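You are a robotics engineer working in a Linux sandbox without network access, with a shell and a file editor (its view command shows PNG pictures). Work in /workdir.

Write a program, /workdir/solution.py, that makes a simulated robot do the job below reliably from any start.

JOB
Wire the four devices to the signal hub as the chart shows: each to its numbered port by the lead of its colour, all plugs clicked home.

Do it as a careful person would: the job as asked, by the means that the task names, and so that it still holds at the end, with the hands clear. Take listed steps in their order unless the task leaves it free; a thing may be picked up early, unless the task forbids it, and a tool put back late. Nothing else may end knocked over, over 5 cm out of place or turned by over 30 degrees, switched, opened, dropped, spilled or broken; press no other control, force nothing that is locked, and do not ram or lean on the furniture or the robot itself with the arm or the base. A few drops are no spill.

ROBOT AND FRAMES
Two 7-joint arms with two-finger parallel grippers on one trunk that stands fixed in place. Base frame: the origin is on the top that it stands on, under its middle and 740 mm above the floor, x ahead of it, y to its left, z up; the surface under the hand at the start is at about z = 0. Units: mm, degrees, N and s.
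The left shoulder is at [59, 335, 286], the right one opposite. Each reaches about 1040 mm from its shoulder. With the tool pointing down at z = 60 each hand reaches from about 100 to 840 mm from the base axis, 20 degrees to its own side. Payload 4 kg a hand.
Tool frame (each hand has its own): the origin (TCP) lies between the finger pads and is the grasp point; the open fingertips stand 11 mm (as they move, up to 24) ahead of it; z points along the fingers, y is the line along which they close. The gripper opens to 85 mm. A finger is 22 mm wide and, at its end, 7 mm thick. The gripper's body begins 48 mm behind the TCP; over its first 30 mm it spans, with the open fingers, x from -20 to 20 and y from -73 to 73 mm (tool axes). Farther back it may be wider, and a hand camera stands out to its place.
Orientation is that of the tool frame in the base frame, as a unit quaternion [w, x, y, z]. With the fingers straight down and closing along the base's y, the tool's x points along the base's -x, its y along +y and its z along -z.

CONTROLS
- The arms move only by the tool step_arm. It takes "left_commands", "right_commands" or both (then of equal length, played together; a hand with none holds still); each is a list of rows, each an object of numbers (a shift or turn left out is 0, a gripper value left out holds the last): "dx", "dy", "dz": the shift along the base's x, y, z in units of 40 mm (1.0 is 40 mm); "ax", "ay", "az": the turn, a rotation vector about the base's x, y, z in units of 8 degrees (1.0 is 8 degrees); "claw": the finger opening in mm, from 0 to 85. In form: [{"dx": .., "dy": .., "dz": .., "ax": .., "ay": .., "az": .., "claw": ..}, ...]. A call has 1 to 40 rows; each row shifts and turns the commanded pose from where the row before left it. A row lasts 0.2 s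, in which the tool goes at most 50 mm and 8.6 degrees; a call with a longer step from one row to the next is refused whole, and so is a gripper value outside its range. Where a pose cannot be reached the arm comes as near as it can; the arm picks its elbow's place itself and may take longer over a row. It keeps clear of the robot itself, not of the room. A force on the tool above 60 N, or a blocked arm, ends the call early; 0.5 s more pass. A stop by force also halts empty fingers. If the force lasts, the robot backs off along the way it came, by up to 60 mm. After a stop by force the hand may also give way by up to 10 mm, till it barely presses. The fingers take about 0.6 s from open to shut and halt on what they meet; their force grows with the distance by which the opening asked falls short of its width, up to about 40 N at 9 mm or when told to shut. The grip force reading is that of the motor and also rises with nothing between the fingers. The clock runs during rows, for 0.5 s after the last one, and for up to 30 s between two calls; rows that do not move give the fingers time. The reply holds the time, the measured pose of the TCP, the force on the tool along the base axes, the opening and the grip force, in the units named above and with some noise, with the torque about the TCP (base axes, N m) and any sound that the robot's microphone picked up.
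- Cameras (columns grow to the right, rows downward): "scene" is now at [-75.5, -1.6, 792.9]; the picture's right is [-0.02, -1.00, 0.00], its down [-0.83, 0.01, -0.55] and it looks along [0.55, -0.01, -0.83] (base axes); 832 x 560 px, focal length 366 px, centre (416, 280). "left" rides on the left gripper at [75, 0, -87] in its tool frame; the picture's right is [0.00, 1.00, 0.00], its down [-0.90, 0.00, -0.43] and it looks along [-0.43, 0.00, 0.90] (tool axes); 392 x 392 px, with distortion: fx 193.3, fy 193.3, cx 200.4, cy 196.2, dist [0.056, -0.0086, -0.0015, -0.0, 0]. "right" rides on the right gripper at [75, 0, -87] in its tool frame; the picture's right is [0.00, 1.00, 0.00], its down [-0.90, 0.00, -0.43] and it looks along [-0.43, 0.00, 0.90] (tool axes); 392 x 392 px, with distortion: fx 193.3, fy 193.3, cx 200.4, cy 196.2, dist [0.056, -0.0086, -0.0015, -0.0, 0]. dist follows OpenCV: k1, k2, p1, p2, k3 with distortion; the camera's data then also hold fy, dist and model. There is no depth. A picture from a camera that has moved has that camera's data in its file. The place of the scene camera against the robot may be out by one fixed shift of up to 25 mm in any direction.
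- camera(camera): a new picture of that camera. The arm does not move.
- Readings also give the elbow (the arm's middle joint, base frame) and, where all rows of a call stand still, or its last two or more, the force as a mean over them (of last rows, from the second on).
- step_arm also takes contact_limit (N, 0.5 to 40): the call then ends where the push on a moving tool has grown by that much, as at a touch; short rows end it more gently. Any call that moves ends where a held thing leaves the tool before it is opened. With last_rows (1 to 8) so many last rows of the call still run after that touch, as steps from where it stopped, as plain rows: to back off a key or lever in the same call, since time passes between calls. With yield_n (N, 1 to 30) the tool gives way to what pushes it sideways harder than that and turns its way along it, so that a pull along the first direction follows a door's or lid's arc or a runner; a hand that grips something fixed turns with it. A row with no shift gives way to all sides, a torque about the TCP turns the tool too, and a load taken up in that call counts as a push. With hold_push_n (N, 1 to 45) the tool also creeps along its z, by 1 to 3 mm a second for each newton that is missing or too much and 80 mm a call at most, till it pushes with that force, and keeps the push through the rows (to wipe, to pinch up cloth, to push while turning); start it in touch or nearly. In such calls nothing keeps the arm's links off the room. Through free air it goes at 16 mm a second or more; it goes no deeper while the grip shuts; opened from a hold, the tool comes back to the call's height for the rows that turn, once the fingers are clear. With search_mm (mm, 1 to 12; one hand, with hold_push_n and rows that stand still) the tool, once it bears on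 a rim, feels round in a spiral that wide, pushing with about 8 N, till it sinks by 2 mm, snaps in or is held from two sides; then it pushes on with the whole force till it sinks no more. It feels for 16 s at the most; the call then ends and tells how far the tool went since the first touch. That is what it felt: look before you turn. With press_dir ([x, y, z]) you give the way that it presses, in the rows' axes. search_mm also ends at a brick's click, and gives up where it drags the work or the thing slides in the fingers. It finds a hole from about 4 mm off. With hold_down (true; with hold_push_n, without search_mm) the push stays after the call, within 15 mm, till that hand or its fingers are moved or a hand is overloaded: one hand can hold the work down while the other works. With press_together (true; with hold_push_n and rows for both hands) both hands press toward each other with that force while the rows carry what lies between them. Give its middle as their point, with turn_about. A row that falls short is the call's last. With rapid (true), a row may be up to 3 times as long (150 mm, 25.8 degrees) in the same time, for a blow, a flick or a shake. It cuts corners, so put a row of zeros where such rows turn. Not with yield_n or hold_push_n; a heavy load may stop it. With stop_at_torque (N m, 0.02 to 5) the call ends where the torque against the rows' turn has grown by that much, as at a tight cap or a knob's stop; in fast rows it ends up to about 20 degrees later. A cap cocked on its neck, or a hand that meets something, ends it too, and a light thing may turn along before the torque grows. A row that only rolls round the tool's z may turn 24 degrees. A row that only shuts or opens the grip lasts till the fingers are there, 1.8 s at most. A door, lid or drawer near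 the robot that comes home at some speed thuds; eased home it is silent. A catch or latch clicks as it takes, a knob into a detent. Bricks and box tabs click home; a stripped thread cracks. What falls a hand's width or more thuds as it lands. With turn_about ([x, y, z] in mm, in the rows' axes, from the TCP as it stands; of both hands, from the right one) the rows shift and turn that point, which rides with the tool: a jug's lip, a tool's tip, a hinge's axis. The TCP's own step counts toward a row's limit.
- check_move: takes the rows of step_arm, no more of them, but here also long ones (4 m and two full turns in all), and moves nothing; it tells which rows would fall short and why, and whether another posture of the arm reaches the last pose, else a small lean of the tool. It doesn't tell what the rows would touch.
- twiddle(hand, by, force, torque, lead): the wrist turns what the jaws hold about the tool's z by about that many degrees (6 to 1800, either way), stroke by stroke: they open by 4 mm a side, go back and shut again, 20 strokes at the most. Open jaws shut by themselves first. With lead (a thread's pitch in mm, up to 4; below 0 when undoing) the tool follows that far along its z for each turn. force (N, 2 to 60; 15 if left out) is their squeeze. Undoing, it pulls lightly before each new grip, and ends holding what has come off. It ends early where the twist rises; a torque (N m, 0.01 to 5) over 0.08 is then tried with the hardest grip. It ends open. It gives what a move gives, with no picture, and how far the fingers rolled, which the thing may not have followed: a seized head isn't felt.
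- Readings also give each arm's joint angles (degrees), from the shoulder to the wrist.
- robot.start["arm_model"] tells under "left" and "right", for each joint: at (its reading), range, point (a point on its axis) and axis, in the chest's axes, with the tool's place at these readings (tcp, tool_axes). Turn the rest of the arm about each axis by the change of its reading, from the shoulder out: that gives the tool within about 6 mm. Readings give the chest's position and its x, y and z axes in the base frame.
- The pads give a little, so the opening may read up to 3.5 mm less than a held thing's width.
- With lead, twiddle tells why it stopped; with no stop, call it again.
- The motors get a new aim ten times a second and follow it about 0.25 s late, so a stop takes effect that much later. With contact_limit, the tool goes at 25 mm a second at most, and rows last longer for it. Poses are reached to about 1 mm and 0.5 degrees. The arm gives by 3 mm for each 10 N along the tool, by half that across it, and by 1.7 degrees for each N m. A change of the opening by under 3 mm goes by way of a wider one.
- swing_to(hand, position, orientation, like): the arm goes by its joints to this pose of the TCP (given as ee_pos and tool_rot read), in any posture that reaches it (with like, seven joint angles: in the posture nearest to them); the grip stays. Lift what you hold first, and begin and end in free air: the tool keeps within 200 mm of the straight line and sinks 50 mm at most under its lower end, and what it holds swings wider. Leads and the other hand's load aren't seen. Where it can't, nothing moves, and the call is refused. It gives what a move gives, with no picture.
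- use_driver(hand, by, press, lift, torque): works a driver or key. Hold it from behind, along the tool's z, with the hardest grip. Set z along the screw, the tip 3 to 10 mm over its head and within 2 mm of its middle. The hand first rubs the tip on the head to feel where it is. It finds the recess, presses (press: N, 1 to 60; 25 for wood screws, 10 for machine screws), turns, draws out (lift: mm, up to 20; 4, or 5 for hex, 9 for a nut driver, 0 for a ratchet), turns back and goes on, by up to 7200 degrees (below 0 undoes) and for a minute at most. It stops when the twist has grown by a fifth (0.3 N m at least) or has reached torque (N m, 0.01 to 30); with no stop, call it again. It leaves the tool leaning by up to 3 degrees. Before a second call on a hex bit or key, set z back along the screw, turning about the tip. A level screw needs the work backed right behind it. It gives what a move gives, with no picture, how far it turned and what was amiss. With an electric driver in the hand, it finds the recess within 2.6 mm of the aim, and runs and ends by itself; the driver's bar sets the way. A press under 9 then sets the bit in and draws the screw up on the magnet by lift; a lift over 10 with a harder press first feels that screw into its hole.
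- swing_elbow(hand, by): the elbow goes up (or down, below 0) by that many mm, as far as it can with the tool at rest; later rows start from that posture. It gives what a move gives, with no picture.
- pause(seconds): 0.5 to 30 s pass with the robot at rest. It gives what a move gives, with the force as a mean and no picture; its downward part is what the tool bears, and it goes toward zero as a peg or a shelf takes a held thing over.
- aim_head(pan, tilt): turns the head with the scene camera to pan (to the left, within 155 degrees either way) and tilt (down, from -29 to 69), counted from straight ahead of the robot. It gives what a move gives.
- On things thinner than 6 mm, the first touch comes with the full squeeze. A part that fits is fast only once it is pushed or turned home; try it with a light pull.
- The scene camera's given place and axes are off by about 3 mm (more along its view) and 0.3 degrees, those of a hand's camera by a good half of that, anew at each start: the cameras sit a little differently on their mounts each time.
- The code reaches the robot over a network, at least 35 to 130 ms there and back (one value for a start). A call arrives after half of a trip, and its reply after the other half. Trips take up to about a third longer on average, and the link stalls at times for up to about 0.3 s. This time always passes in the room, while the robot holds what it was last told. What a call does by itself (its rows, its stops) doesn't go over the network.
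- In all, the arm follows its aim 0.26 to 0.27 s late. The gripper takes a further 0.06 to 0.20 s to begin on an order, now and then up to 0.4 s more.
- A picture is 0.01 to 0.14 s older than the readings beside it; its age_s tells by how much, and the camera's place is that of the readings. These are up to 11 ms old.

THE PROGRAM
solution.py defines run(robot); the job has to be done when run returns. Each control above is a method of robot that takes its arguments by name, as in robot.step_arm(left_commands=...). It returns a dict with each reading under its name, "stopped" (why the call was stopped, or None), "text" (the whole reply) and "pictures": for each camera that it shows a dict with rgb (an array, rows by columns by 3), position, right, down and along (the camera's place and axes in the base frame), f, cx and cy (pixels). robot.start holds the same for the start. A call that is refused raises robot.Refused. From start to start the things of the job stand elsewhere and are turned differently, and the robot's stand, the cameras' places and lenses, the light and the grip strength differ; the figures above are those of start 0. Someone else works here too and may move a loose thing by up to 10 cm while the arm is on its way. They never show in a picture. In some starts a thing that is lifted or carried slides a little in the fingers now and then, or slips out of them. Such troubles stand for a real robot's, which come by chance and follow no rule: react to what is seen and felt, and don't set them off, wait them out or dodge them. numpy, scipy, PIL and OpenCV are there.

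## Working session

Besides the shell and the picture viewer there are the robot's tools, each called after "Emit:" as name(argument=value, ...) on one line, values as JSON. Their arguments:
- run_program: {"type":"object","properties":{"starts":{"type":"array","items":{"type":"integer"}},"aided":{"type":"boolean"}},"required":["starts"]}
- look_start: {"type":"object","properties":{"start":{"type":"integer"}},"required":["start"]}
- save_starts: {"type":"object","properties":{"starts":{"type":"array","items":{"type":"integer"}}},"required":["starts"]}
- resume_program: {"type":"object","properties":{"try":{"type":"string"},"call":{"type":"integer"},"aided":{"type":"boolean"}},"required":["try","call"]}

Start 0 reads:
time: 0.0
left_ee_pos: [415.5, 196.6, 331.1]
left_tool_rot: [0.0, 0.0, 1.0, 0.0]
left_contact_force: [-0.2, 0.7, -0.1]
left_ft_torque: [0.03, 0.04, 0.06]
left_finger_gap: 85.1
left_finger_force: 0.0
left_joint angles: [-10.2, 13.0, -38.5, 90.3, 8.2, 79.6, 150.9]
left_elbow: [146.2, 351.0, 697.5]
right_ee_pos: [423.3, -180.1, 367.9]
right_tool_rot: [0.001, 0.0, 1.0, 0.001]
right_contact_force: [0.2, -1.1, -0.2]
right_ft_torque: [0.01, 0.01, 0.0]
right_finger_gap: 85.5
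right_finger_force: 0.1
right_joint angles: [-16.6, 17.5, -53.8, 81.9, 14.1, 87.6, 143.5]
right_elbow: [171.4, -372.2, 686.5]
chest position: [-0.1, 0.0, 285.9]
chest axes: [[1.0, 0.0, 0.0], [0.0, 1.0, 0.0], [0.0, 0.0, 1.0]]
head pan, tilt: [-1.0, 56.4]
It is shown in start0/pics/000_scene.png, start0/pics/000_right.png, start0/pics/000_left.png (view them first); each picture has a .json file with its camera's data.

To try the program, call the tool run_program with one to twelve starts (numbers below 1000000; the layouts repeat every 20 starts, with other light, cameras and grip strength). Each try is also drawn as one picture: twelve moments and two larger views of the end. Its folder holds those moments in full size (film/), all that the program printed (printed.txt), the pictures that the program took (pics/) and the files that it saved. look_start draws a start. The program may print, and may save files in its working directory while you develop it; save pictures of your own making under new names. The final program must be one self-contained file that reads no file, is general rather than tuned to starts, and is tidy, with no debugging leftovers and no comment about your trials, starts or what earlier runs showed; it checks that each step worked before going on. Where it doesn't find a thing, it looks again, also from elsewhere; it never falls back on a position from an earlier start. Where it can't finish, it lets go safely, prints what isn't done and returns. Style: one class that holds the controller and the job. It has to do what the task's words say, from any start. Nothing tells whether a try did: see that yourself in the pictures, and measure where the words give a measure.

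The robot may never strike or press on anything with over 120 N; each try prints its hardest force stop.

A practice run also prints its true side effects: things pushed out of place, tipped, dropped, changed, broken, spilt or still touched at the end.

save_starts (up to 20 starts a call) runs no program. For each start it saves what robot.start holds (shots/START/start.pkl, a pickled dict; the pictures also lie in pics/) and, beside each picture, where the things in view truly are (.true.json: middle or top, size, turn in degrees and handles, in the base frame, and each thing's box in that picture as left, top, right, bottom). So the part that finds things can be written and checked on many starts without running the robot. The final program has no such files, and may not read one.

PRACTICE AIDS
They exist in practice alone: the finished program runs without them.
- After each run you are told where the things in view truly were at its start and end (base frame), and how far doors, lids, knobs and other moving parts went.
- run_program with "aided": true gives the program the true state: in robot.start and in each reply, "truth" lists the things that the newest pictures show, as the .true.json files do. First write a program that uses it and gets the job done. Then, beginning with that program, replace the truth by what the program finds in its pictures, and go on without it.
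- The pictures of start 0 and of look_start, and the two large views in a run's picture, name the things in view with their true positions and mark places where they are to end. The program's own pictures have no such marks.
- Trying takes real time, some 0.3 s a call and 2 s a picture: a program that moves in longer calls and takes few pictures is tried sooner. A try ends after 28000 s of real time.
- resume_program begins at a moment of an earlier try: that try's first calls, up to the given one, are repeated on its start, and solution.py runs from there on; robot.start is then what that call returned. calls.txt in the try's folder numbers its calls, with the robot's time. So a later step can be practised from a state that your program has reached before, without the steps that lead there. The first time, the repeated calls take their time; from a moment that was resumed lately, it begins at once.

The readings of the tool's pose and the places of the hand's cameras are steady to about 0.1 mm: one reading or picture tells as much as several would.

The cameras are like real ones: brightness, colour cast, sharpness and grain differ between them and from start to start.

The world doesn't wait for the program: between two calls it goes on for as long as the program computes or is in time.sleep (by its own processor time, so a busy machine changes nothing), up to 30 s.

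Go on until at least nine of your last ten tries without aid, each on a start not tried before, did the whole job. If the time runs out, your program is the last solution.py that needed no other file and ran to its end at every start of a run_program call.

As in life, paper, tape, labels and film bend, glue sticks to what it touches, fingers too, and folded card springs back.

```bash
cd /workdir; ls -laR . | head -50; cat start0/pics/*.json; nproc; free -g; python3 -c "import cv2, scipy, numpy; print(cv2.__version__, scipy.__version__, numpy.__version__)"; pip list 2>/dev/null
```

```text
.:
total 16
drwxr-xr-x  4 agent agent 4096 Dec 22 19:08 .
drwxr-xr-x 22 root  root  4096 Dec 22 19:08 ..
drwxr-xr-x  2 agent agent 4096 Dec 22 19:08 pics
drwxr-xr-x  3 agent agent 4096 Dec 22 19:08 start0

./pics:
total 8
drwxr-xr-x 2 agent agent 4096 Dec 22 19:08 .
drwxr-xr-x 4 agent agent 4096 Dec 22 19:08 ..

./start0:
total 12
drwxr-xr-x 3 agent agent 4096 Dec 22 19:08 .
drwxr-xr-x 4 agent agent 4096 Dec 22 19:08 ..
drwxr-xr-x 2 agent agent 4096 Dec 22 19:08 pics

./start0/pics:
total 1092
drwxr-xr-x 2 agent agent   4096 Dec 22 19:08 .
drwxr-xr-x 3 agent agent   4096 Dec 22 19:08 ..
-rw-r--r-- 1 agent agent    263 Jan  1  1970 000_left.json
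-rw-r--r-- 1 agent agent 229899 Jan  1  1970 000_left.png
-rw-r--r-- 1 agent agent    265 Jan  1  1970 000_right.json
-rw-r--r-- 1 agent agent 235358 Jan  1  1970 000_right.png
-rw-r--r-- 1 agent agent    195 Jan  1  1970 000_scene.json
-rw-r--r-- 1 agent agent 624471 Jan  1  1970 000_scene.png
{"position": [339.8, 196.2, 417.4], "right": [0.0001, 1.0, 0.0001], "down": [0.9033, -0.0001, 0.429], "along": [0.429, 0.0, -0.9033], "f": 193.3, "cx": 200.4, "cy": 196.2, "fy": 193.3, "dist": [0.056, -0.0086, -0.0015, -0.0, 0], "model": "radial", "age_s": 0.018}{"position": [348.3, -179.8, 454.5], "right": [0.0005, 1.0, 0.0011], "down": [0.9028, -0.0009, 0.43], "along": [0.43, 0.0008, -0.9028], "f": 193.3, "cx": 200.4, "cy": 196.2, "fy": 193.3, "dist": [0.056, -0.0086, -0.0015, -0.0, 0], "model": "radial", "age_s": 0.024}{"position": [-75.5, -1.6, 792.9], "right": [-0.0179, -0.9998, 0.0], "down": [-0.8325, 0.0149, -0.5538], "along": [0.5537, -0.0099, -0.8327], "f": 366.3, "cx": 416.0, "cy": 280.0, "age_s": 0.013}2
               total        used        free      shared  buff/cache   available
Mem:               3           0           3           0           0           3
Swap:              0           0           0
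4.12.0 1.16.1 2.3.5
```

View /workdir/start0/pics/000_scene.png

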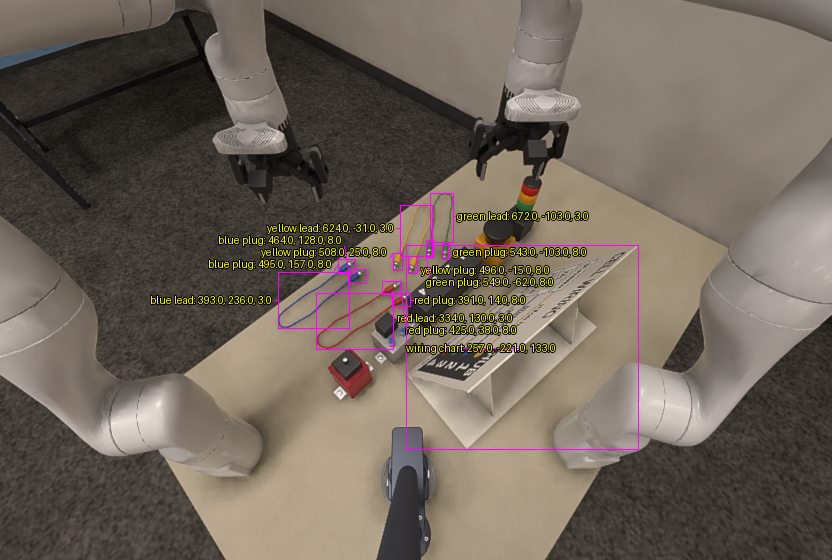

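View /workdir/start0/pics/000_right.png

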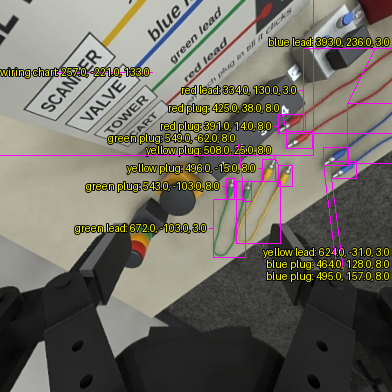

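View /workdir/start0/pics/000_left.png

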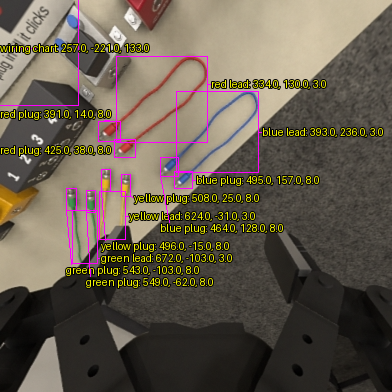

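Emit:
save_starts(starts=[0,1,2,3,4,5,6,7,8,9,10,11,12,13,14,15,16,17,18,19])

```text
shots/0: start.pkl, pics/000_scene.true.json, pics/000_right.true.json, pics/000_left.true.json
shots/1: start.pkl, pics/000_scene.true.json, pics/000_right.true.json, pics/000_left.true.json
shots/2: start.pkl, pics/000_scene.true.json, pics/000_right.true.json, pics/000_left.true.json
shots/3: start.pkl, pics/000_scene.true.json, pics/000_right.true.json, pics/000_left.true.json
shots/4: start.pkl, pics/000_scene.true.json, pics/000_right.true.json, pics/000_left.true.json
shots/5: start.pkl, pics/000_scene.true.json, pics/000_right.true.json, pics/000_left.true.json
shots/6: start.pkl, pics/000_scene.true.json, pics/000_right.true.json, pics/000_left.true.json
shots/7: start.pkl, pics/000_scene.true.json, pics/000_right.true.json, pics/000_left.true.json
shots/8: start.pkl, pics/000_scene.true.json, pics/000_right.true.json, pics/000_left.true.json
shots/9: start.pkl, pics/000_scene.true.json, pics/000_right.true.json, pics/000_left.true.json
shots/10: start.pkl, pics/000_scene.true.json, pics/000_right.true.json, pics/000_left.true.json
shots/11: start.pkl, pics/000_scene.true.json, pics/000_right.true.json, pics/000_left.true.json
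shots/12: start.pkl, pics/000_scene.true.json, pics/000_right.true.json, pics/000_left.true.json
shots/13: start.pkl, pics/000_scene.true.json, pics/000_right.true.json, pics/000_left.true.json
shots/14: start.pkl, pics/000_scene.true.json, pics/000_right.true.json, pics/000_left.true.json
shots/15: start.pkl, pics/000_scene.true.json, pics/000_right.true.json, pics/000_left.true.json
shots/16: start.pkl, pics/000_scene.true.json, pics/000_right.true.json, pics/000_left.true.json
shots/17: start.pkl, pics/000_scene.true.json, pics/000_right.true.json, pics/000_left.true.json
shots/18: start.pkl, pics/000_scene.true.json, pics/000_right.true.json, pics/000_left.true.json
shots/19: start.pkl, pics/000_scene.true.json, pics/000_right.true.json, pics/000_left.true.json
```

```bash
cd /workdir; ls -R shots/0; cat shots/0/pics/000_scene.true.json; echo; cat shots/0/pics/000_left.true.json; echo; python3 -c "
import pickle
d=pickle.load(open('shots/0/start.pkl','rb'))
for k,v in d.items():
    if k=='pictures':
        for c,p in v.items(): print(c,{a:(b if a!='rgb' else b.shape) for a,b in p.items()})
    else: print(k,repr(v))
"
```

```text
shots/0:
pics
start.pkl

shots/0/pics:
000_left.json
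000_left.png
000_left.true.json
000_right.json
000_right.png
000_right.true.json
000_scene.json
000_scene.png
000_scene.true.json
{"time_s": 0.0, "things": [{"name": "yellow lead", "centre": [624.0, -31.0, 3.0], "corners": [[520.0, -22.0, 8.0], [706.0, -70.0, 2.0], [713.0, -40.0, 2.0], [532.0, 18.0, 8.0]], "top_z": 8.0, "box": [400, 205, 432, 256]}, {"name": "yellow plug", "centre": [496.0, -15.0, 8.0], "size": [16.0, 16.0, 53.0], "yaw": -107.0, "tilt": 90, "foot_top_z": [0.0, 16.0], "box": [408, 256, 417, 273]}, {"name": "yellow plug", "centre": [508.0, 25.0, 8.0], "size": [16.0, 16.0, 53.0], "yaw": -107.0, "tilt": 90, "foot_top_z": [0.0, 16.0], "box": [393, 253, 402, 270]}, {"name": "green lead", "centre": [672.0, -103.0, 3.0], "corners": [[568.0, -107.0, 8.0], [756.0, -134.0, 2.0], [761.0, -104.0, 2.0], [574.0, -66.0, 8.0]], "top_z": 8.0, "box": [430, 193, 453, 242]}, {"name": "green plug", "centre": [543.0, -103.0, 8.0], "size": [16.0, 16.0, 53.0], "yaw": 81.0, "tilt": 90, "foot_top_z": [0.0, 16.0], "box": [442, 242, 449, 259]}, {"name": "green plug", "centre": [549.0, -62.0, 8.0], "size": [16.0, 16.0, 53.0], "yaw": 81.0, "tilt": 90, "foot_top_z": [0.0, 16.0], "box": [426, 240, 433, 257]}, {"name": "blue lead", "centre": [393.0, 236.0, 3.0], "corners": [[323.0, 288.0, 2.0], [447.0, 147.0, 8.0], [478.0, 176.0, 8.0], [351.0, 308.0, 2.0]], "top_z": 8.0, "box": [278, 272, 349, 328]}, {"name": "blue plug", "centre": [464.0, 128.0, 8.0], "size": [16.0, 16.0, 53.0], "yaw": 43.0, "tilt": 90, "foot_top_z": [0.0, 16.0], "box": [348, 269, 366, 283]}, {"name": "blue plug", "centre": [495.0, 157.0, 8.0], "size": [16.0, 16.0, 53.0], "yaw": 42.0, "tilt": 90, "foot_top_z": [0.0, 16.0], "box": [338, 259, 355, 273]}, {"name": "red lead", "centre": [334.0, 130.0, 3.0], "corners": [[377.0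, 35.0, 8.0], [411.0, 59.0, 8.0], [297.0, 208.0, 2.0], [271.0, 185.0, 2.0]], "top_z": 8.0, "box": [316, 293, 393, 349]}, {"name": "red plug", "centre": [391.0, 14.0, 8.0], "size": [16.0, 16.0, 53.0], "yaw": -144.0, "tilt": 90, "foot_top_z": [0.0, 16.0], "box": [392, 293, 410, 306]}, {"name": "red plug", "centre": [425.0, 38.0, 8.0], "size": [16.0, 16.0, 53.0], "yaw": 35.0, "tilt": 90, "foot_top_z": [0.0, 16.0], "box": [382, 281, 401, 294]}, {"name": "wiring chart", "centre": [257.0, -221.0, 133.0], "size": [420.0, 193.0, 265.0], "yaw": 128.0, "tilt": 0, "foot_top_z": [0.0, 265.0], "box": [406, 245, 638, 449]}]}
{"time_s": 0.0, "things": [{"name": "yellow lead", "centre": [624.0, -31.0, 3.0], "corners": [[520.0, -22.0, 8.0], [706.0, -70.0, 2.0], [713.0, -40.0, 2.0], [532.0, 18.0, 8.0]], "top_z": 8.0, "box": [99, 191, 125, 239]}, {"name": "yellow plug", "centre": [496.0, -15.0, 8.0], "size": [16.0, 16.0, 53.0], "yaw": -107.0, "tilt": 90, "foot_top_z": [0.0, 16.0], "box": [101, 169, 110, 191]}, {"name": "yellow plug", "centre": [508.0, 25.0, 8.0], "size": [16.0, 16.0, 53.0], "yaw": -107.0, "tilt": 90, "foot_top_z": [0.0, 16.0], "box": [121, 174, 130, 196]}, {"name": "green lead", "centre": [672.0, -103.0, 3.0], "corners": [[568.0, -107.0, 8.0], [756.0, -134.0, 2.0], [761.0, -104.0, 2.0], [574.0, -66.0, 8.0]], "top_z": 8.0, "box": [72, 210, 97, 263]}, {"name": "green plug", "centre": [543.0, -103.0, 8.0], "size": [16.0, 16.0, 53.0], "yaw": 81.0, "tilt": 90, "foot_top_z": [0.0, 16.0], "box": [66, 188, 76, 210]}, {"name": "green plug", "centre": [549.0, -62.0, 8.0], "size": [16.0, 16.0, 53.0], "yaw": 81.0, "tilt": 90, "foot_top_z": [0.0, 16.0], "box": [86, 190, 95, 212]}, {"name": "blue lead", "centre": [393.0, 236.0, 3.0], "corners": [[323.0, 288.0, 2.0], [447.0, 147.0, 8.0],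 [478.0, 176.0, 8.0], [351.0, 308.0, 2.0]], "top_z": 8.0, "box": [176, 91, 258, 172]}, {"name": "blue plug", "centre": [464.0, 128.0, 8.0], "size": [16.0, 16.0, 53.0], "yaw": 43.0, "tilt": 90, "foot_top_z": [0.0, 16.0], "box": [160, 157, 178, 176]}, {"name": "blue plug", "centre": [495.0, 157.0, 8.0], "size": [16.0, 16.0, 53.0], "yaw": 42.0, "tilt": 90, "foot_top_z": [0.0, 16.0], "box": [174, 171, 192, 188]}, {"name": "red lead", "centre": [334.0, 130.0, 3.0], "corners": [[377.0, 35.0, 8.0], [411.0, 59.0, 8.0], [297.0, 208.0, 2.0], [271.0, 185.0, 2.0]], "top_z": 8.0, "box": [116, 56, 207, 142]}, {"name": "red plug", "centre": [391.0, 14.0, 8.0], "size": [16.0, 16.0, 53.0], "yaw": -144.0, "tilt": 90, "foot_top_z": [0.0, 16.0], "box": [98, 121, 120, 141]}, {"name": "red plug", "centre": [425.0, 38.0, 8.0], "size": [16.0, 16.0, 53.0], "yaw": 35.0, "tilt": 90, "foot_top_z": [0.0, 16.0], "box": [114, 139, 135, 157]}, {"name": "wiring chart", "centre": [257.0, -221.0, 133.0], "size": [420.0, 193.0, 265.0], "yaw": 128.0, "tilt": 0, "foot_top_z": [0.0, 265.0], "box": [-7, -12, 78, 105]}]}
stopped None
text 'time: 0.0\nleft_ee_pos: [415.5, 196.6, 331.1]\nleft_tool_rot: [0.0, 0.0, 1.0, 0.0]\nleft_contact_force: [-0.2, 0.7, -0.1]\nleft_ft_torque: [0.03, 0.04, 0.06]\nleft_finger_gap: 85.1\nleft_finger_force: 0.0\nleft_joint angles: [-10.2, 13.0, -38.5, 90.3, 8.2, 79.6, 150.9]\nleft_elbow: [146.2, 351.0, 697.5]\nright_ee_pos: [423.3, -180.1, 367.9]\nright_tool_rot: [0.001, 0.0, 1.0, 0.001]\nright_contact_force: [0.2, -1.1, -0.2]\nright_ft_torque: [0.01, 0.01, 0.0]\nright_finger_gap: 85.5\nright_finger_force: 0.1\nright_joint angles: [-16.6, 17.5, -53.8, 81.9, 14.1, 87.6, 143.5]\nright_elbow: [171.4, -372.2, 686.5]\nchest position: [-0.1, 0.0, 285.9]\nchest axes: [[1.0, 0.0, 0.0], [0.0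, 1.0, 0.0], [0.0, 0.0, 1.0]]\nhead pan, tilt: [-1.0, 56.4]'
time 0.0
left_ee_pos [415.5, 196.6, 331.1]
left_tool_rot [0.0, 0.0, 1.0, 0.0]
left_contact_force [-0.2, 0.7, -0.1]
left_ft_torque [0.03, 0.04, 0.06]
left_finger_gap 85.1
left_finger_force 0.0
left_joint angles [-10.2, 13.0, -38.5, 90.3, 8.2, 79.6, 150.9]
left_elbow [146.2, 351.0, 697.5]
right_ee_pos [423.3, -180.1, 367.9]
right_tool_rot [0.001, 0.0, 1.0, 0.001]
right_contact_force [0.2, -1.1, -0.2]
right_ft_torque [0.01, 0.01, 0.0]
right_finger_gap 85.5
right_finger_force 0.1
right_joint angles [-16.6, 17.5, -53.8, 81.9, 14.1, 87.6, 143.5]
right_elbow [171.4, -372.2, 686.5]
chest position [-0.1, 0.0, 285.9]
chest axes [[1.0, 0.0, 0.0], [0.0, 1.0, 0.0], [0.0, 0.0, 1.0]]
head pan, tilt [-1.0, 56.4]
scene {'position': array([-75.5,  -1.6, 792.9]), 'right': array([-0.0179, -0.9998,  0.    ]), 'down': array([-0.8325,  0.0149, -0.5538]), 'along': array([ 0.5537, -0.0099, -0.8327]), 'f': 366.3, 'cx': 416.0, 'cy': 280.0, 'age_s': 0.013, 'rgb': (560, 832, 3)}
right {'position': array([ 348.3, -179.8,  454.5]), 'right': array([5.0e-04, 1.0e+00, 1.1e-03]), 'down': array([ 9.028e-01, -9.000e-04,  4.300e-01]), 'along': array([ 4.300e-01,  8.000e-04, -9.028e-01]), 'f': 193.3, 'cx': 200.4, 'cy': 196.2, 'fy': 193.3, 'dist': array([ 0.056 , -0.0086, -0.0015, -0.    ,  0.    ]), 'model': 'radial', 'age_s': 0.024, 'rgb': (392, 392, 3)}
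left {'position': array([339.8, 196.2, 417.4]), 'right': array([1.e-04, 1.e+00, 1.e-04]), 'down': array([ 9.033e-01, -1.000e-04,  4.290e-01]), 'along': array([ 0.429 ,  0.    , -0.9033]), 'f': 193.3, 'cx': 200.4, 'cy': 196.2, 'fy': 193.3, 'dist': array([ 0.056 , -0.0086, -0.0015, -0.    ,  0.    ]), 'model': 'radial', 'age_s': 0.018, 'rgb': (392, 392, 3)}
arm_model {'left': {'at': [-10.2, 13.04, -38.49, 90.27, 8.21, 79.56, 150.94], 'range': [[-175.0, 175.0], [-126.0, 126.0], [-175.0, 175.0], [2.0, 145.0], [-175.0, 175.0], [-117.0, 117.0], [-175.0, 175.0]], 'point': [[60.0, 330.0, -128.3], [59.0, 335.3, 0.0], [104.6, 350.0, 205.0], [148.4, 352.8, 410.8], [324.7, 247.6, 374.0], [415.7, 196.9, 354.8], [415.6, 196.7, 187.3]], 'axis': [[0.0, 0.0, -1.0], [-0.1771, 0.9842, 0.0], [0.222, 0.04, 0.9742], [0.4581, 0.8778, -0.1404], [0.8597, -0.4776, -0.1812], [0.4856, 0.8742, 0.0], [0.0, 0.0, -1.0]], 'slides': [False, False, False, False, False, False, False], 'tcp': [415.6, 196.7, 45.3], 'tool_axes': [[-1.0, 0.0, 0.0], [0.0, 1.0, 0.0], [0.0, 0.0, -1.0]]}, 'right': {'at': [-16.6, 17.51, -53.82, 81.88, 14.05, 87.56, 143.47], 'range': [[-175.0, 175.0], [-126.0, 126.0], [-175.0, 175.0], [2.0, 145.0], [-175.0, 175.0], [-117.0, 117.0], [-175.0, 175.0]], 'point': [[60.0, -330.0, -128.3], [58.5, -335.2, 0.0], [117.3, -359.3, 200.7], [174.3, -372.4, 402.9], [338.1, -243.5, 395.9], [423.0, -180.4, 391.5], [423.1, -180.1, 224.1]], 'axis': [[0.0, 0.0, 1.0], [0.2857, 0.9583, 0.0], [-0.2883, 0.0859, -0.9537], [-0.5691, 0.7856, 0.2428], [-0.8031, -0.5944, 0.041], [-0.5949, 0.8038, 0.0002], [-0.0011, -0.001, 1.0]], 'slides': [False, False, False, False, False, False, False], 'tcp': [423.3, -179.9, 82.0], 'tool_axes': [[-1.0, 0.0005, -0.0011], [0.0005, 1.0, 0.001], [0.0011, 0.001, -1.0]]}}
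```

```bash
cd /workdir; mkdir -p v; python3 -c "
import pickle,cv2,numpy as np
for g in range(5):
    ims=[]
    for s in range(g*4,g*4+4):
        d=pickle.load(open(f'shots/{s}/start.pkl','rb'))
        im=d['pictures']['scene']['rgb'].copy()
        cv2.putText(im,str(s),(10,30),0,1,(255,0,0),2)
        ims.append(im)
    m=np.vstack([np.hstack(ims[:2]),np.hstack(ims[2:])])
    cv2.imwrite(f'v/sc{g}.png',m[:,:,::-1])
"
```

```text
(no output)
```

View /workdir/v/sc0.png

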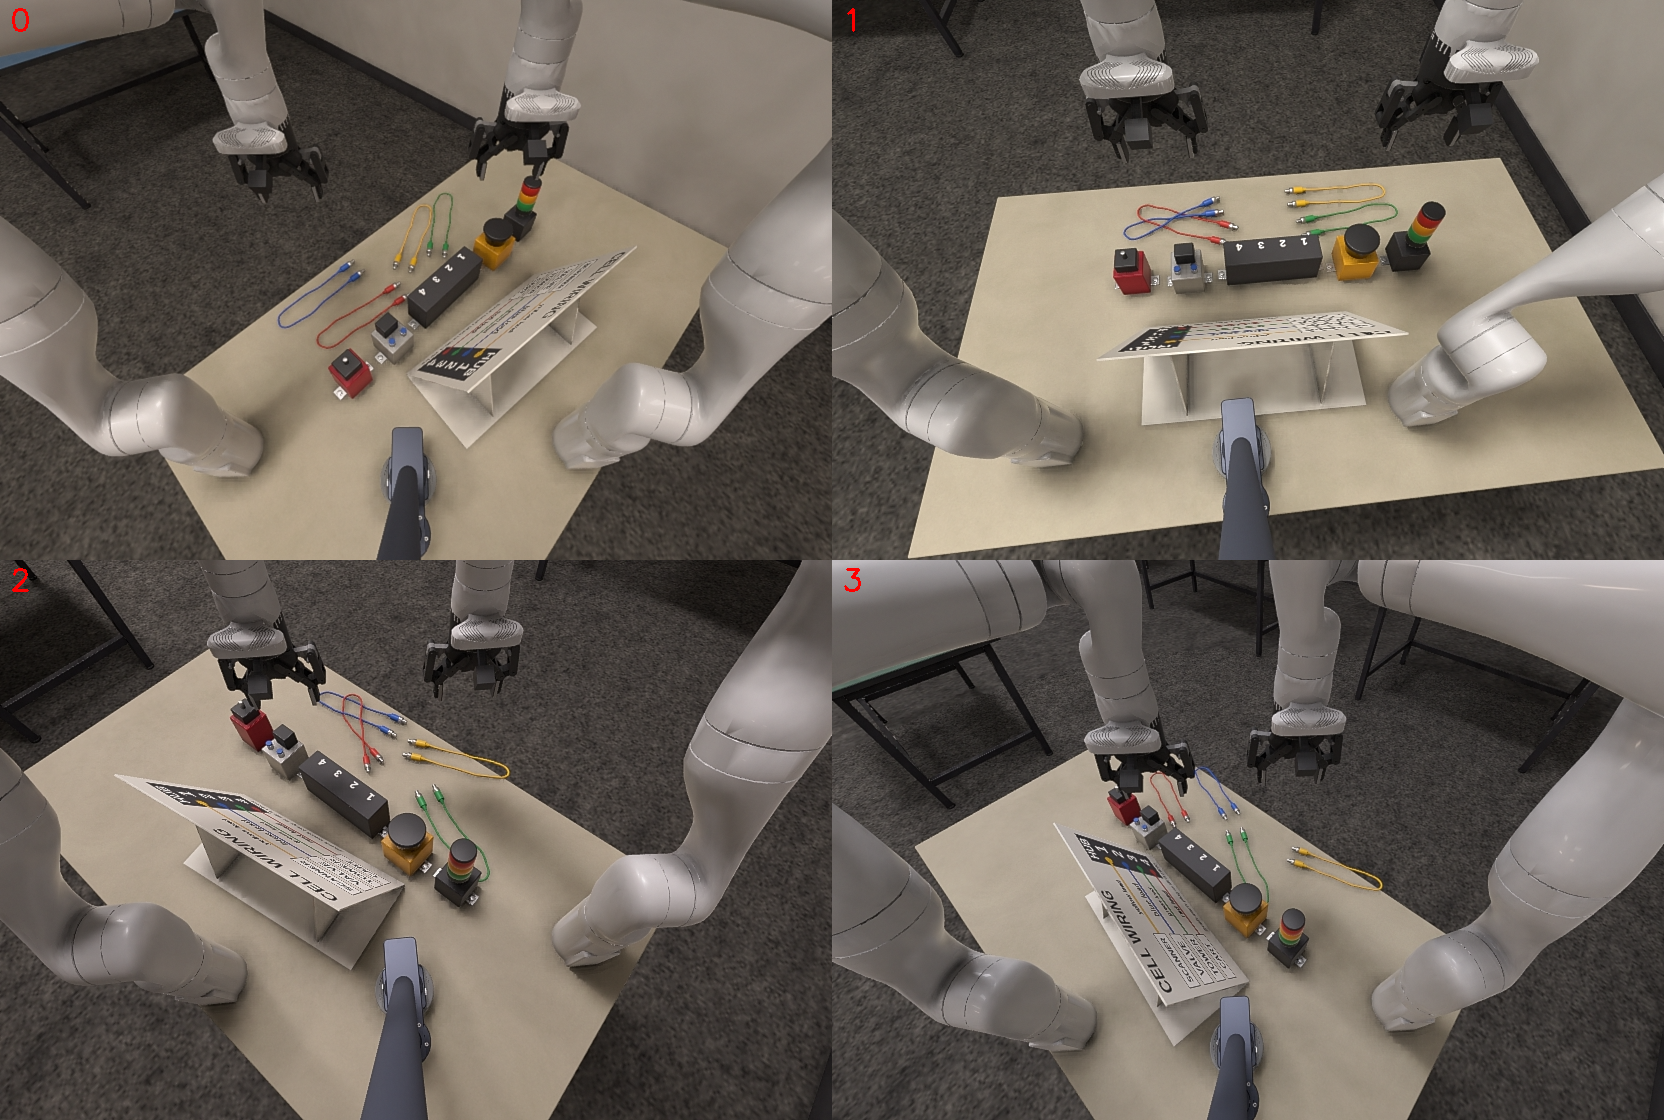

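View /workdir/v/sc1.png

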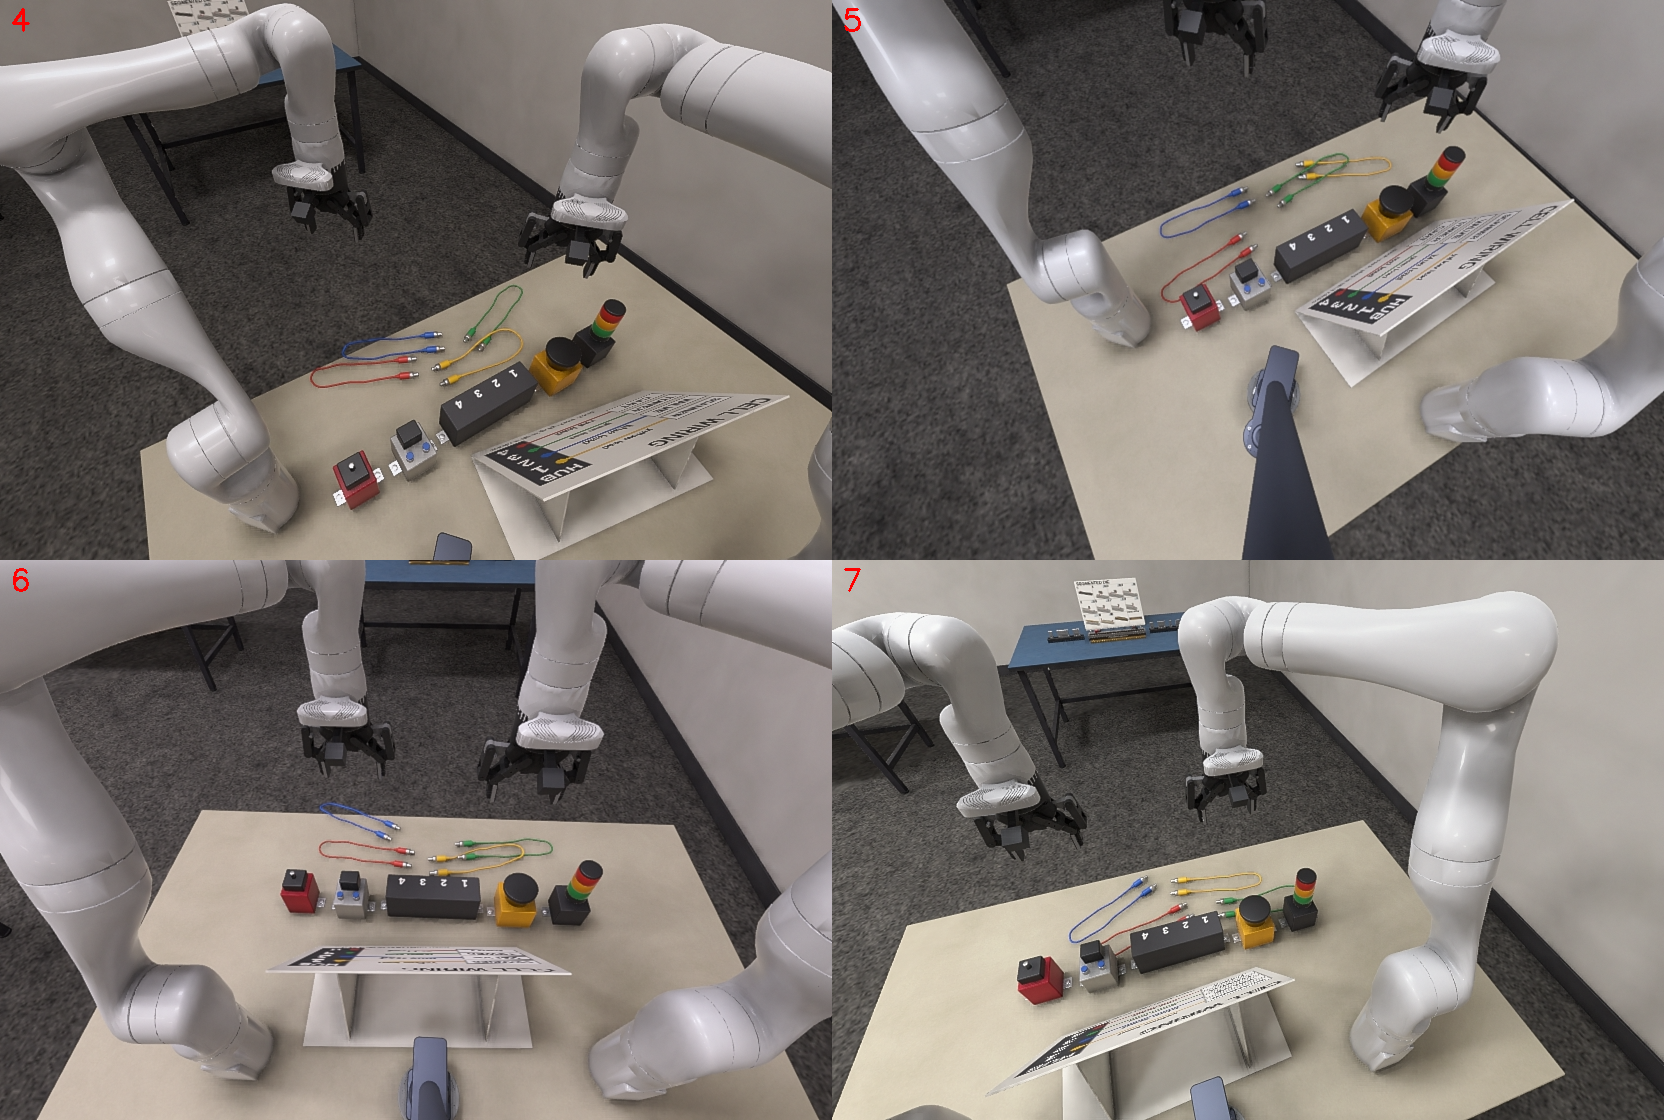

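```bash
cd /workdir; python3 -c "
import pickle,cv2,numpy as np
ims=[]
for s in range(8,20):
    d=pickle.load(open(f'shots/{s}/start.pkl','rb'))
    im=d['pictures']['scene']['rgb'].copy()
    im=cv2.resize(im,None,fx=0.75,fy=0.75,interpolation=cv2.INTER_AREA)
    cv2.putText(im,str(s),(10,30),0,1,(255,0,0),2)
    ims.append(im)
m=np.vstack([np.hstack(ims[i:i+3]) for i in range(0,12,3)])
cv2.imwrite(f'v/sc.png',m[:,:,::-1])
import json
for s in range(20):
    d=pickle.load(open(f'shots/{s}/start.pkl','rb'))
    p=d['pictures']['scene']
    t=json.load(open(f'shots/{s}/pics/000_scene.true.json'))
    ch=[x for x in t['things'] if x['name']=='wiring chart']
    print(s,p['position'],p['f'],d['head pan, tilt'],d['left_ee_pos'],d['right_ee_pos'],d['pictures']['left']['f'],d['pictures']['right']['f'],[(c['centre'],c['yaw'],c['size']) for c in ch], sorted(set(x['name'] for x in t['things']))[-1], len(t['things']))
"
```

```text
0 [-75.5  -1.6 792.9] 366.3 [-1.0, 56.4] [415.5, 196.6, 331.1] [423.3, -180.1, 367.9] 193.3 193.3 [([257.0, -221.0, 133.0], 128.0, [420.0, 193.0, 265.0])] yellow plug 13
1 [-83.3  -7.8 785.9] 403.3 [-5.8, 61.3] [368.0, 78.6, 371.7] [352.9, -294.7, 371.6] 193.3 193.3 [([159.0, -32.0, 133.0], 89.0, [420.0, 193.0, 265.0])] yellow plug 13
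2 [-87.3  -7.3 782.6] 407.7 [-5.7, 63.9] [434.9, 149.1, 287.7] [434.8, -149.5, 276.2] 193.3 193.3 [([249.0, 208.0, 133.0], 54.0, [420.0, 193.0, 265.0])] yellow plug 13
3 [-72.4  -4.9 796.3] 344.7 [-3.2, 54.1] [356.6, 120.2, 361.1] [359.3, -112.0, 377.3] 193.3 193.3 [([236.0, 170.0, 133.0], 36.0, [420.0, 193.0, 265.0])] yellow plug 13
4 [-66.4  25.8 808.3] 388.7 [15.4, 46.7] [440.6, 318.4, 340.8] [452.4, -81.4, 344.8] 193.3 193.3 [([274.0, -233.0, 133.0], 124.0, [420.0, 193.0, 265.0])] yellow plug 13
5 [-93.1  19.  779.9] 370.7 [15.8, 66.0] [407.7, 212.9, 382.3] [447.6, -104.8, 317.5] 193.3 193.3 [([280.0, -213.0, 133.0], 139.0, [420.0, 193.0, 265.0])] yellow plug 13
6 [-68.4   4.2 801. ] 389.3 [2.6, 51.1] [435.6, 147.2, 347.1] [354.3, -126.2, 381.8] 193.3 193.3 [([174.0, 24.0, 133.0], 92.0, [420.0, 193.0, 265.0])] yellow plug 13
7 [-65.8 -29.1 810.4] 362.6 [-17.2, 45.4] [427.7, 168.9, 355.9] [436.0, -146.1, 344.6] 193.3 193.3 [([170.0, 49.0, 133.0], 93.0, [420.0, 193.0, 265.0])] yellow plug 13
8 [-73.5   6.8 795.4] 388.0 [4.5, 54.7] [416.2, 195.2, 335.4] [417.6, -192.7, 334.6] 193.3 193.3 [([168.0, -17.0, 133.0], 89.0, [420.0, 193.0, 265.0])] yellow plug 13
9 [-72.2 -18.8 798.7] 312.5 [-12.1, 52.6] [448.8, 100.3, 318.1] [463.6, -284.3, 356.5] 193.3 193.3 [([168.0, -20.0, 133.0], 89.0, [420.0, 193.0, 265.0])] yellow plug 13
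10 [-71.1  -6.  797.9] 424.0 [-3.9, 53.1] [436.7, 143.5, 329.5] [422.1, -182.8, 308.5] 193.3 193.3 [([202.0, 0.0, 133.0], 87.0, [420.0, 193.0, 265.0])] yellow plug 13
11 [-71.8  -2.9 796.9] 391.4 [-1.9, 53.7] [484.1, 246.7, 308.0] [437.2, -141.9, 301.9] 193.3 193.3 [([169.0, -36.0, 133.0], 87.0, [420.0, 193.0, 265.0])] yellow plug 13
12 [-89.4  35.6 787.6] 350.9 [26.8, 60.1] [383.3, 254.1, 347.5] [358.6, -114.0, 376.5] 193.3 193.3 [([286.0, -237.0, 133.0], 140.0, [420.0, 193.0, 265.0])] yellow plug 13
13 [-81.1  17.3 789.2] 320.8 [12.3, 59.0] [409.2, 209.2, 310.5] [445.7, -112.9, 276.9] 193.3 193.3 [([254.0, -205.0, 133.0], 127.0, [420.0, 193.0, 265.0])] yellow plug 13
14 [-92.1 -24.7 781.9] 341.6 [-20.0, 64.4] [421.9, 182.8, 292.6] [482.1, -251.3, 300.2] 193.3 193.3 [([297.0, 274.0, 133.0], 53.0, [420.0, 193.0, 265.0])] yellow plug 13
15 [-69.1 -12.6 801. ] 320.0 [-7.9, 51.1] [457.1, 49.8, 383.1] [383.9, -253.1, 363.4] 193.3 193.3 [([173.0, 39.0, 133.0], 85.0, [420.0, 193.0, 265.0])] yellow plug 13
16 [-73.7   4.6 794.9] 366.2 [3.0, 55.0] [429.0, 166.5, 311.2] [421.4, -184.3, 360.0] 193.3 193.3 [([188.0, 18.0, 133.0], 95.0, [420.0, 193.0, 265.0])] yellow plug 13
17 [-73.2  13.8 796.6] 316.3 [9.0, 53.9] [454.7, 297.3, 281.9] [365.8, -87.3, 355.0] 193.3 193.3 [([193.0, -14.0, 133.0], 81.0, [420.0, 193.0, 265.0])] yellow plug 13
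18 [-79.3   7.7 789.5] 338.1 [5.4, 58.7] [348.7, 141.0, 378.1] [435.6, -147.2, 313.9] 193.3 193.3 [([228.0, -185.0, 133.0], 129.0, [420.0, 193.0, 265.0])] yellow plug 13
19 [-67.1  29.5 808.9] 364.6 [17.6, 46.3] [476.6, 261.7, 350.0] [441.8, -127.5, 283.5] 193.3 193.3 [([163.0, -19.0, 133.0], 91.0, [420.0, 193.0, 265.0])] yellow plug 13
```

View /workdir/v/sc.png

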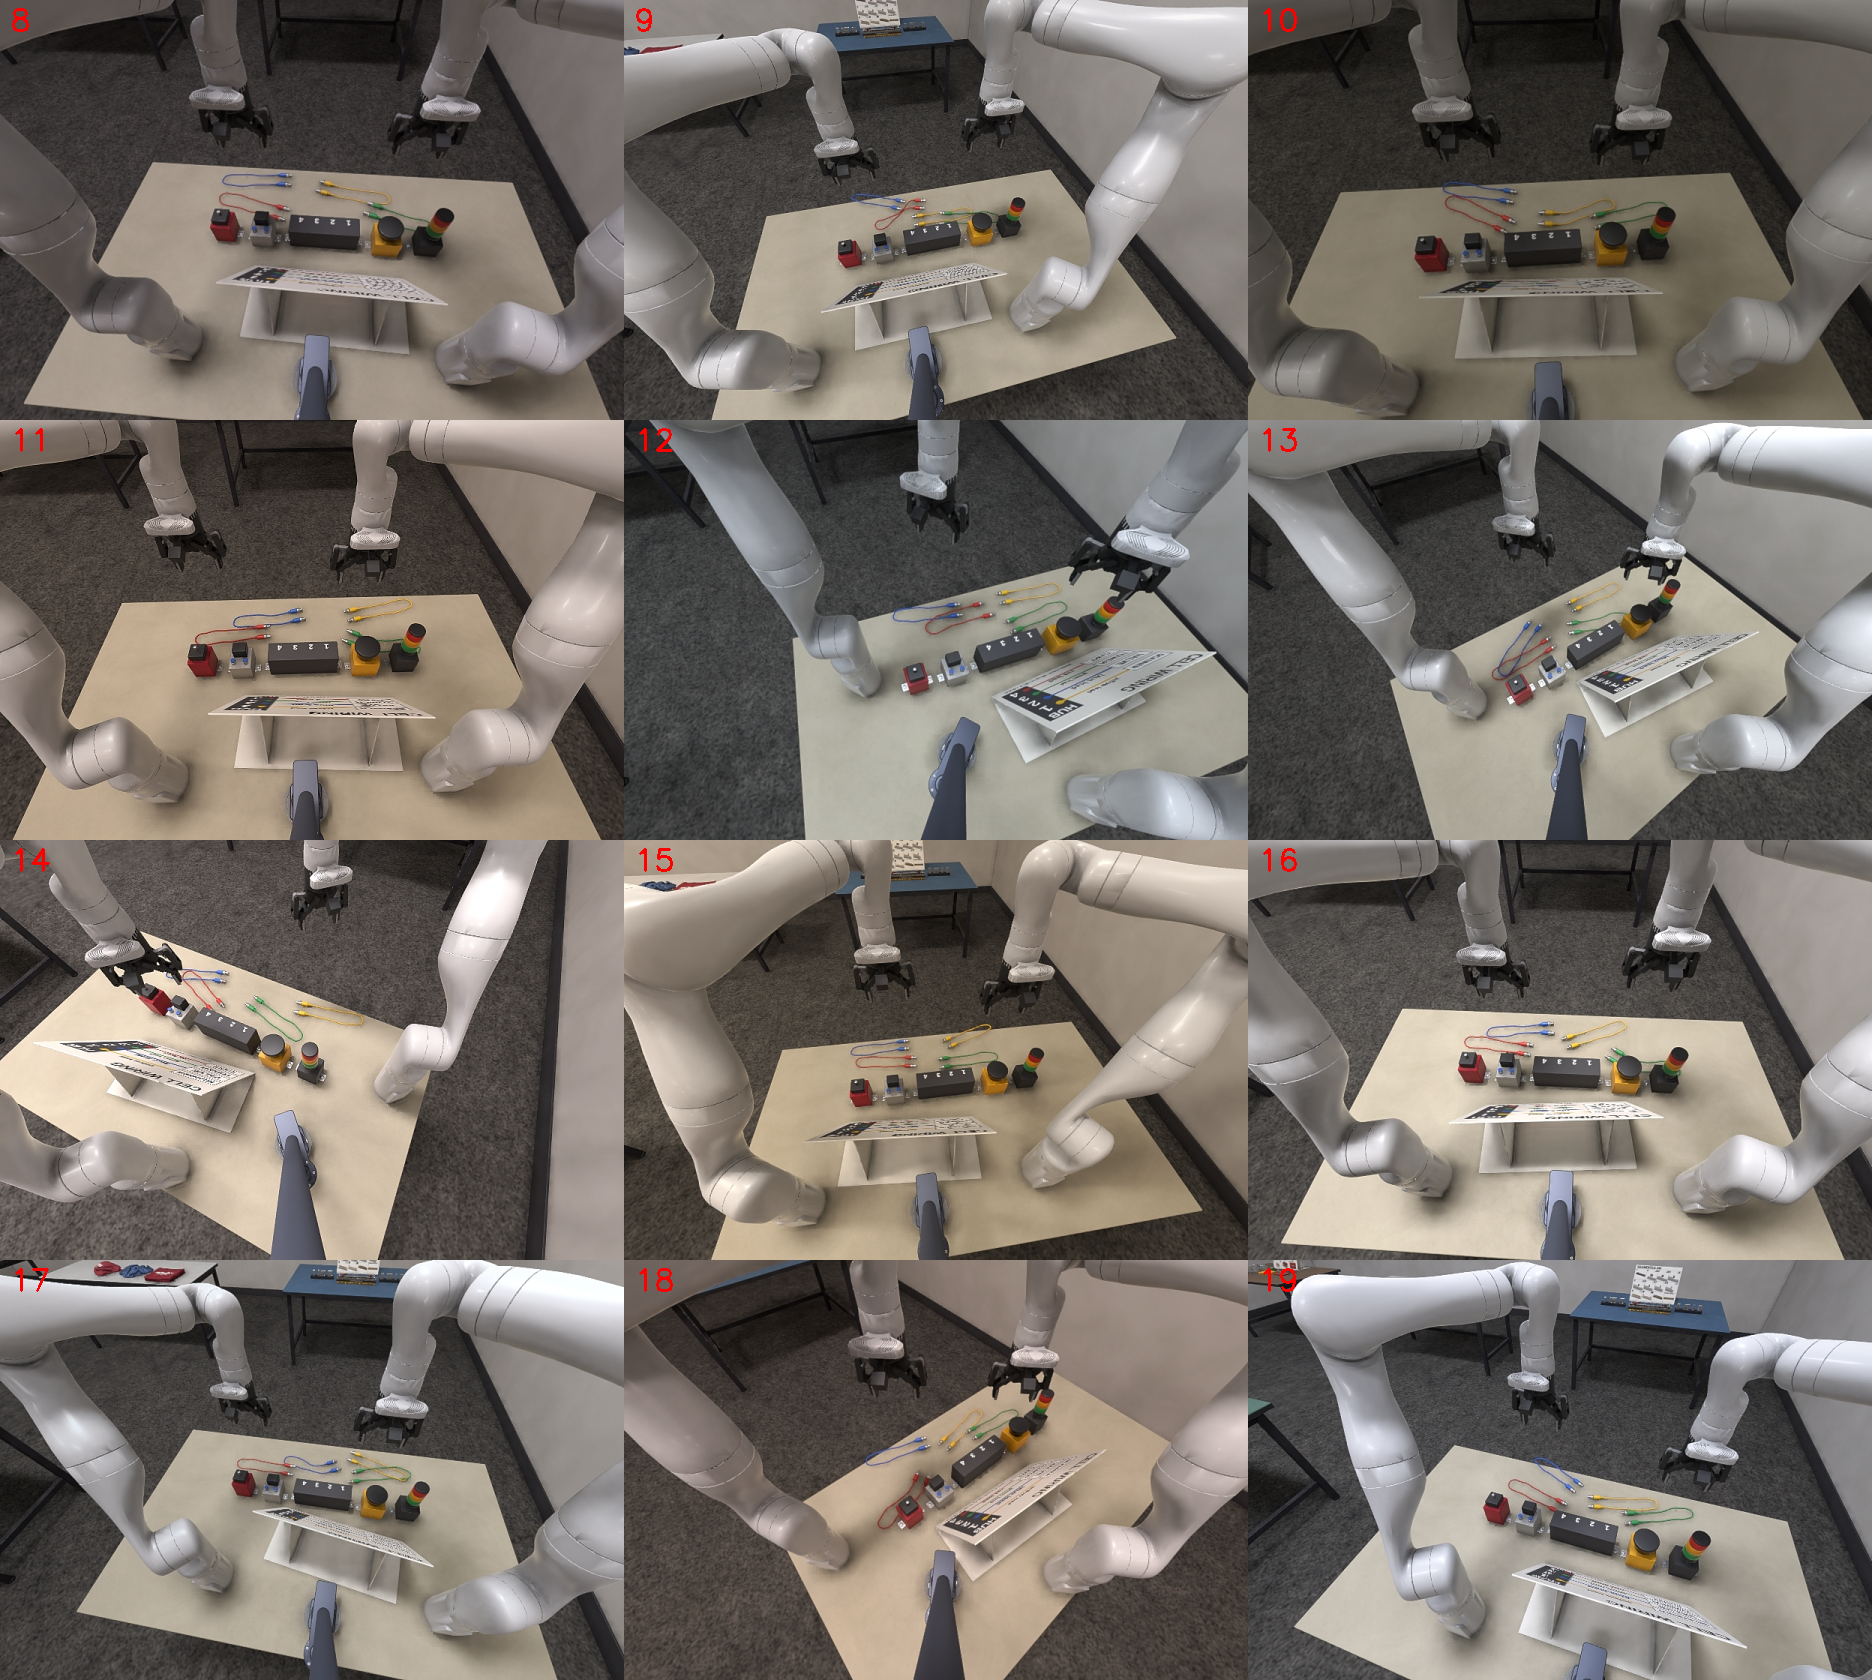

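```bash
mkdir -p /workdir/dev; cd /workdir; cat > dev/base.py <<'EOF'
import numpy as np, cv2, pickle, time
from scipy.spatial.transform import Rotation as Rot

def q2R(q): return Rot.from_quat([q[1],q[2],q[3],q[0]]).as_matrix()
def R2q(R):
    x,y,z,w=Rot.from_matrix(R).as_quat(); return [w,x,y,z]
def unit(v):
    v=np.asarray(v,float); return v/np.linalg.norm(v)
def tool_R(yaw,lean=0.0):
    """tool x towards yaw (deg); lean>0: fingers point away from the camera side."""
    x=np.array([np.cos(np.radians(yaw)),np.sin(np.radians(yaw)),0]); z=np.array([0,0,-1.0]); y=np.cross(z,x)
    R=np.column_stack([x,y,z])
    return R@Rot.from_rotvec([0,-np.radians(lean),0]).as_matrix()

class Dev:
    def __init__(s,robot):
        s.r=robot; s.last=robot.start; s.n=0; s.log=[]
        s.cmd={h:(np.array(s.last[h+'_ee_pos']),q2R(s.last[h+'_tool_rot'])) for h in('left','right')}
    def pose(s,h): return np.array(s.last[h+'_ee_pos']),q2R(s.last[h+'_tool_rot'])
    def move(s,h,p=None,R=None,claw=None,step=40,astep=8,hold=0,**kw):
        p0,R0=s.pose(h)
        p=p0 if p is None else np.array(p,float); R=R0 if R is None else R
        rv=Rot.from_matrix(R@R0.T).as_rotvec(degrees=True); d=p-p0
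        n=int(max(1,np.ceil(np.linalg.norm(d)/step),np.ceil(np.linalg.norm(rv)/astep)))
        row=dict(dx=d[0]/40/n,dy=d[1]/40/n,dz=d[2]/40/n,ax=rv[0]/8/n,ay=rv[1]/8/n,az=rv[2]/8/n)
        if claw is not None: row['claw']=claw
        rows=[dict(row) for _ in range(n)]+[{} for _ in range(hold)]
        for i in range(0,len(rows),40):
            s.last=s.r.step_arm(**{h+'_commands':rows[i:i+40]},**kw)
            if s.last['stopped']: break
        p1,R1=s.pose(h)
        print('move',h,np.round(p,1),'err',np.round(p1-p,1),np.round(np.degrees(Rot.from_matrix(R1@R.T).magnitude()),1),'F',s.last[h+'_contact_force'],'gap',s.last[h+'_finger_gap'],'q',s.last[h+'_joint angles'],s.last['stopped'],'t',s.last['time'])
        return s.last
    def pic(s,cam,tag=''):
        r=s.r.camera(camera=cam); s.last=r
        d=dict(r['pictures'][cam]); d['cam']=cam; d['tag']=tag; d['truth']=r.get('truth'); d['read']={k:v for k,v in r.items() if k not in('pictures','truth')}
        s.log.append(d); return d
    def save(s): pickle.dump(s.log,open('log.pkl','wb'))
EOF
cat dev/base.py > solution.py; cat >> solution.py <<'EOF'

def run(robot):
    d=Dev(robot)
    d.move('right',[400,-380,400])
    print(d.last['text']); print(d.last.keys(), list(d.last['pictures'].keys()))
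    d.move('left',[500,100,330],tool_R(95))
    d.move('left',[520,20,300],tool_R(10))
    d.move('left',[520,20,300],tool_R(0,0)); d.pic('left')
    d.move('left',[450,20,250],tool_R(0,25)); d.pic('left')
    d.move('left',[350,20,220],tool_R(0,35)); d.pic('left')
    for y in (230,120,20,-80,-200):
        d.move('left',[480,y,120],tool_R(0,20)); d.pic('left')
        d.move('left',[450,y,60],tool_R(0,20)); d.pic('left')
        d.move('left',[480,y,120],tool_R(0,20))
    d.move('left',[560,150,120],tool_R(0,-25)); d.pic('left')
    d.move('left',[560,50,50],tool_R(0,0)); d.pic('left')
    d.pic('scene')
    print(d.last['text'])
    d.save()
EOF
```

```text
(no output)
```

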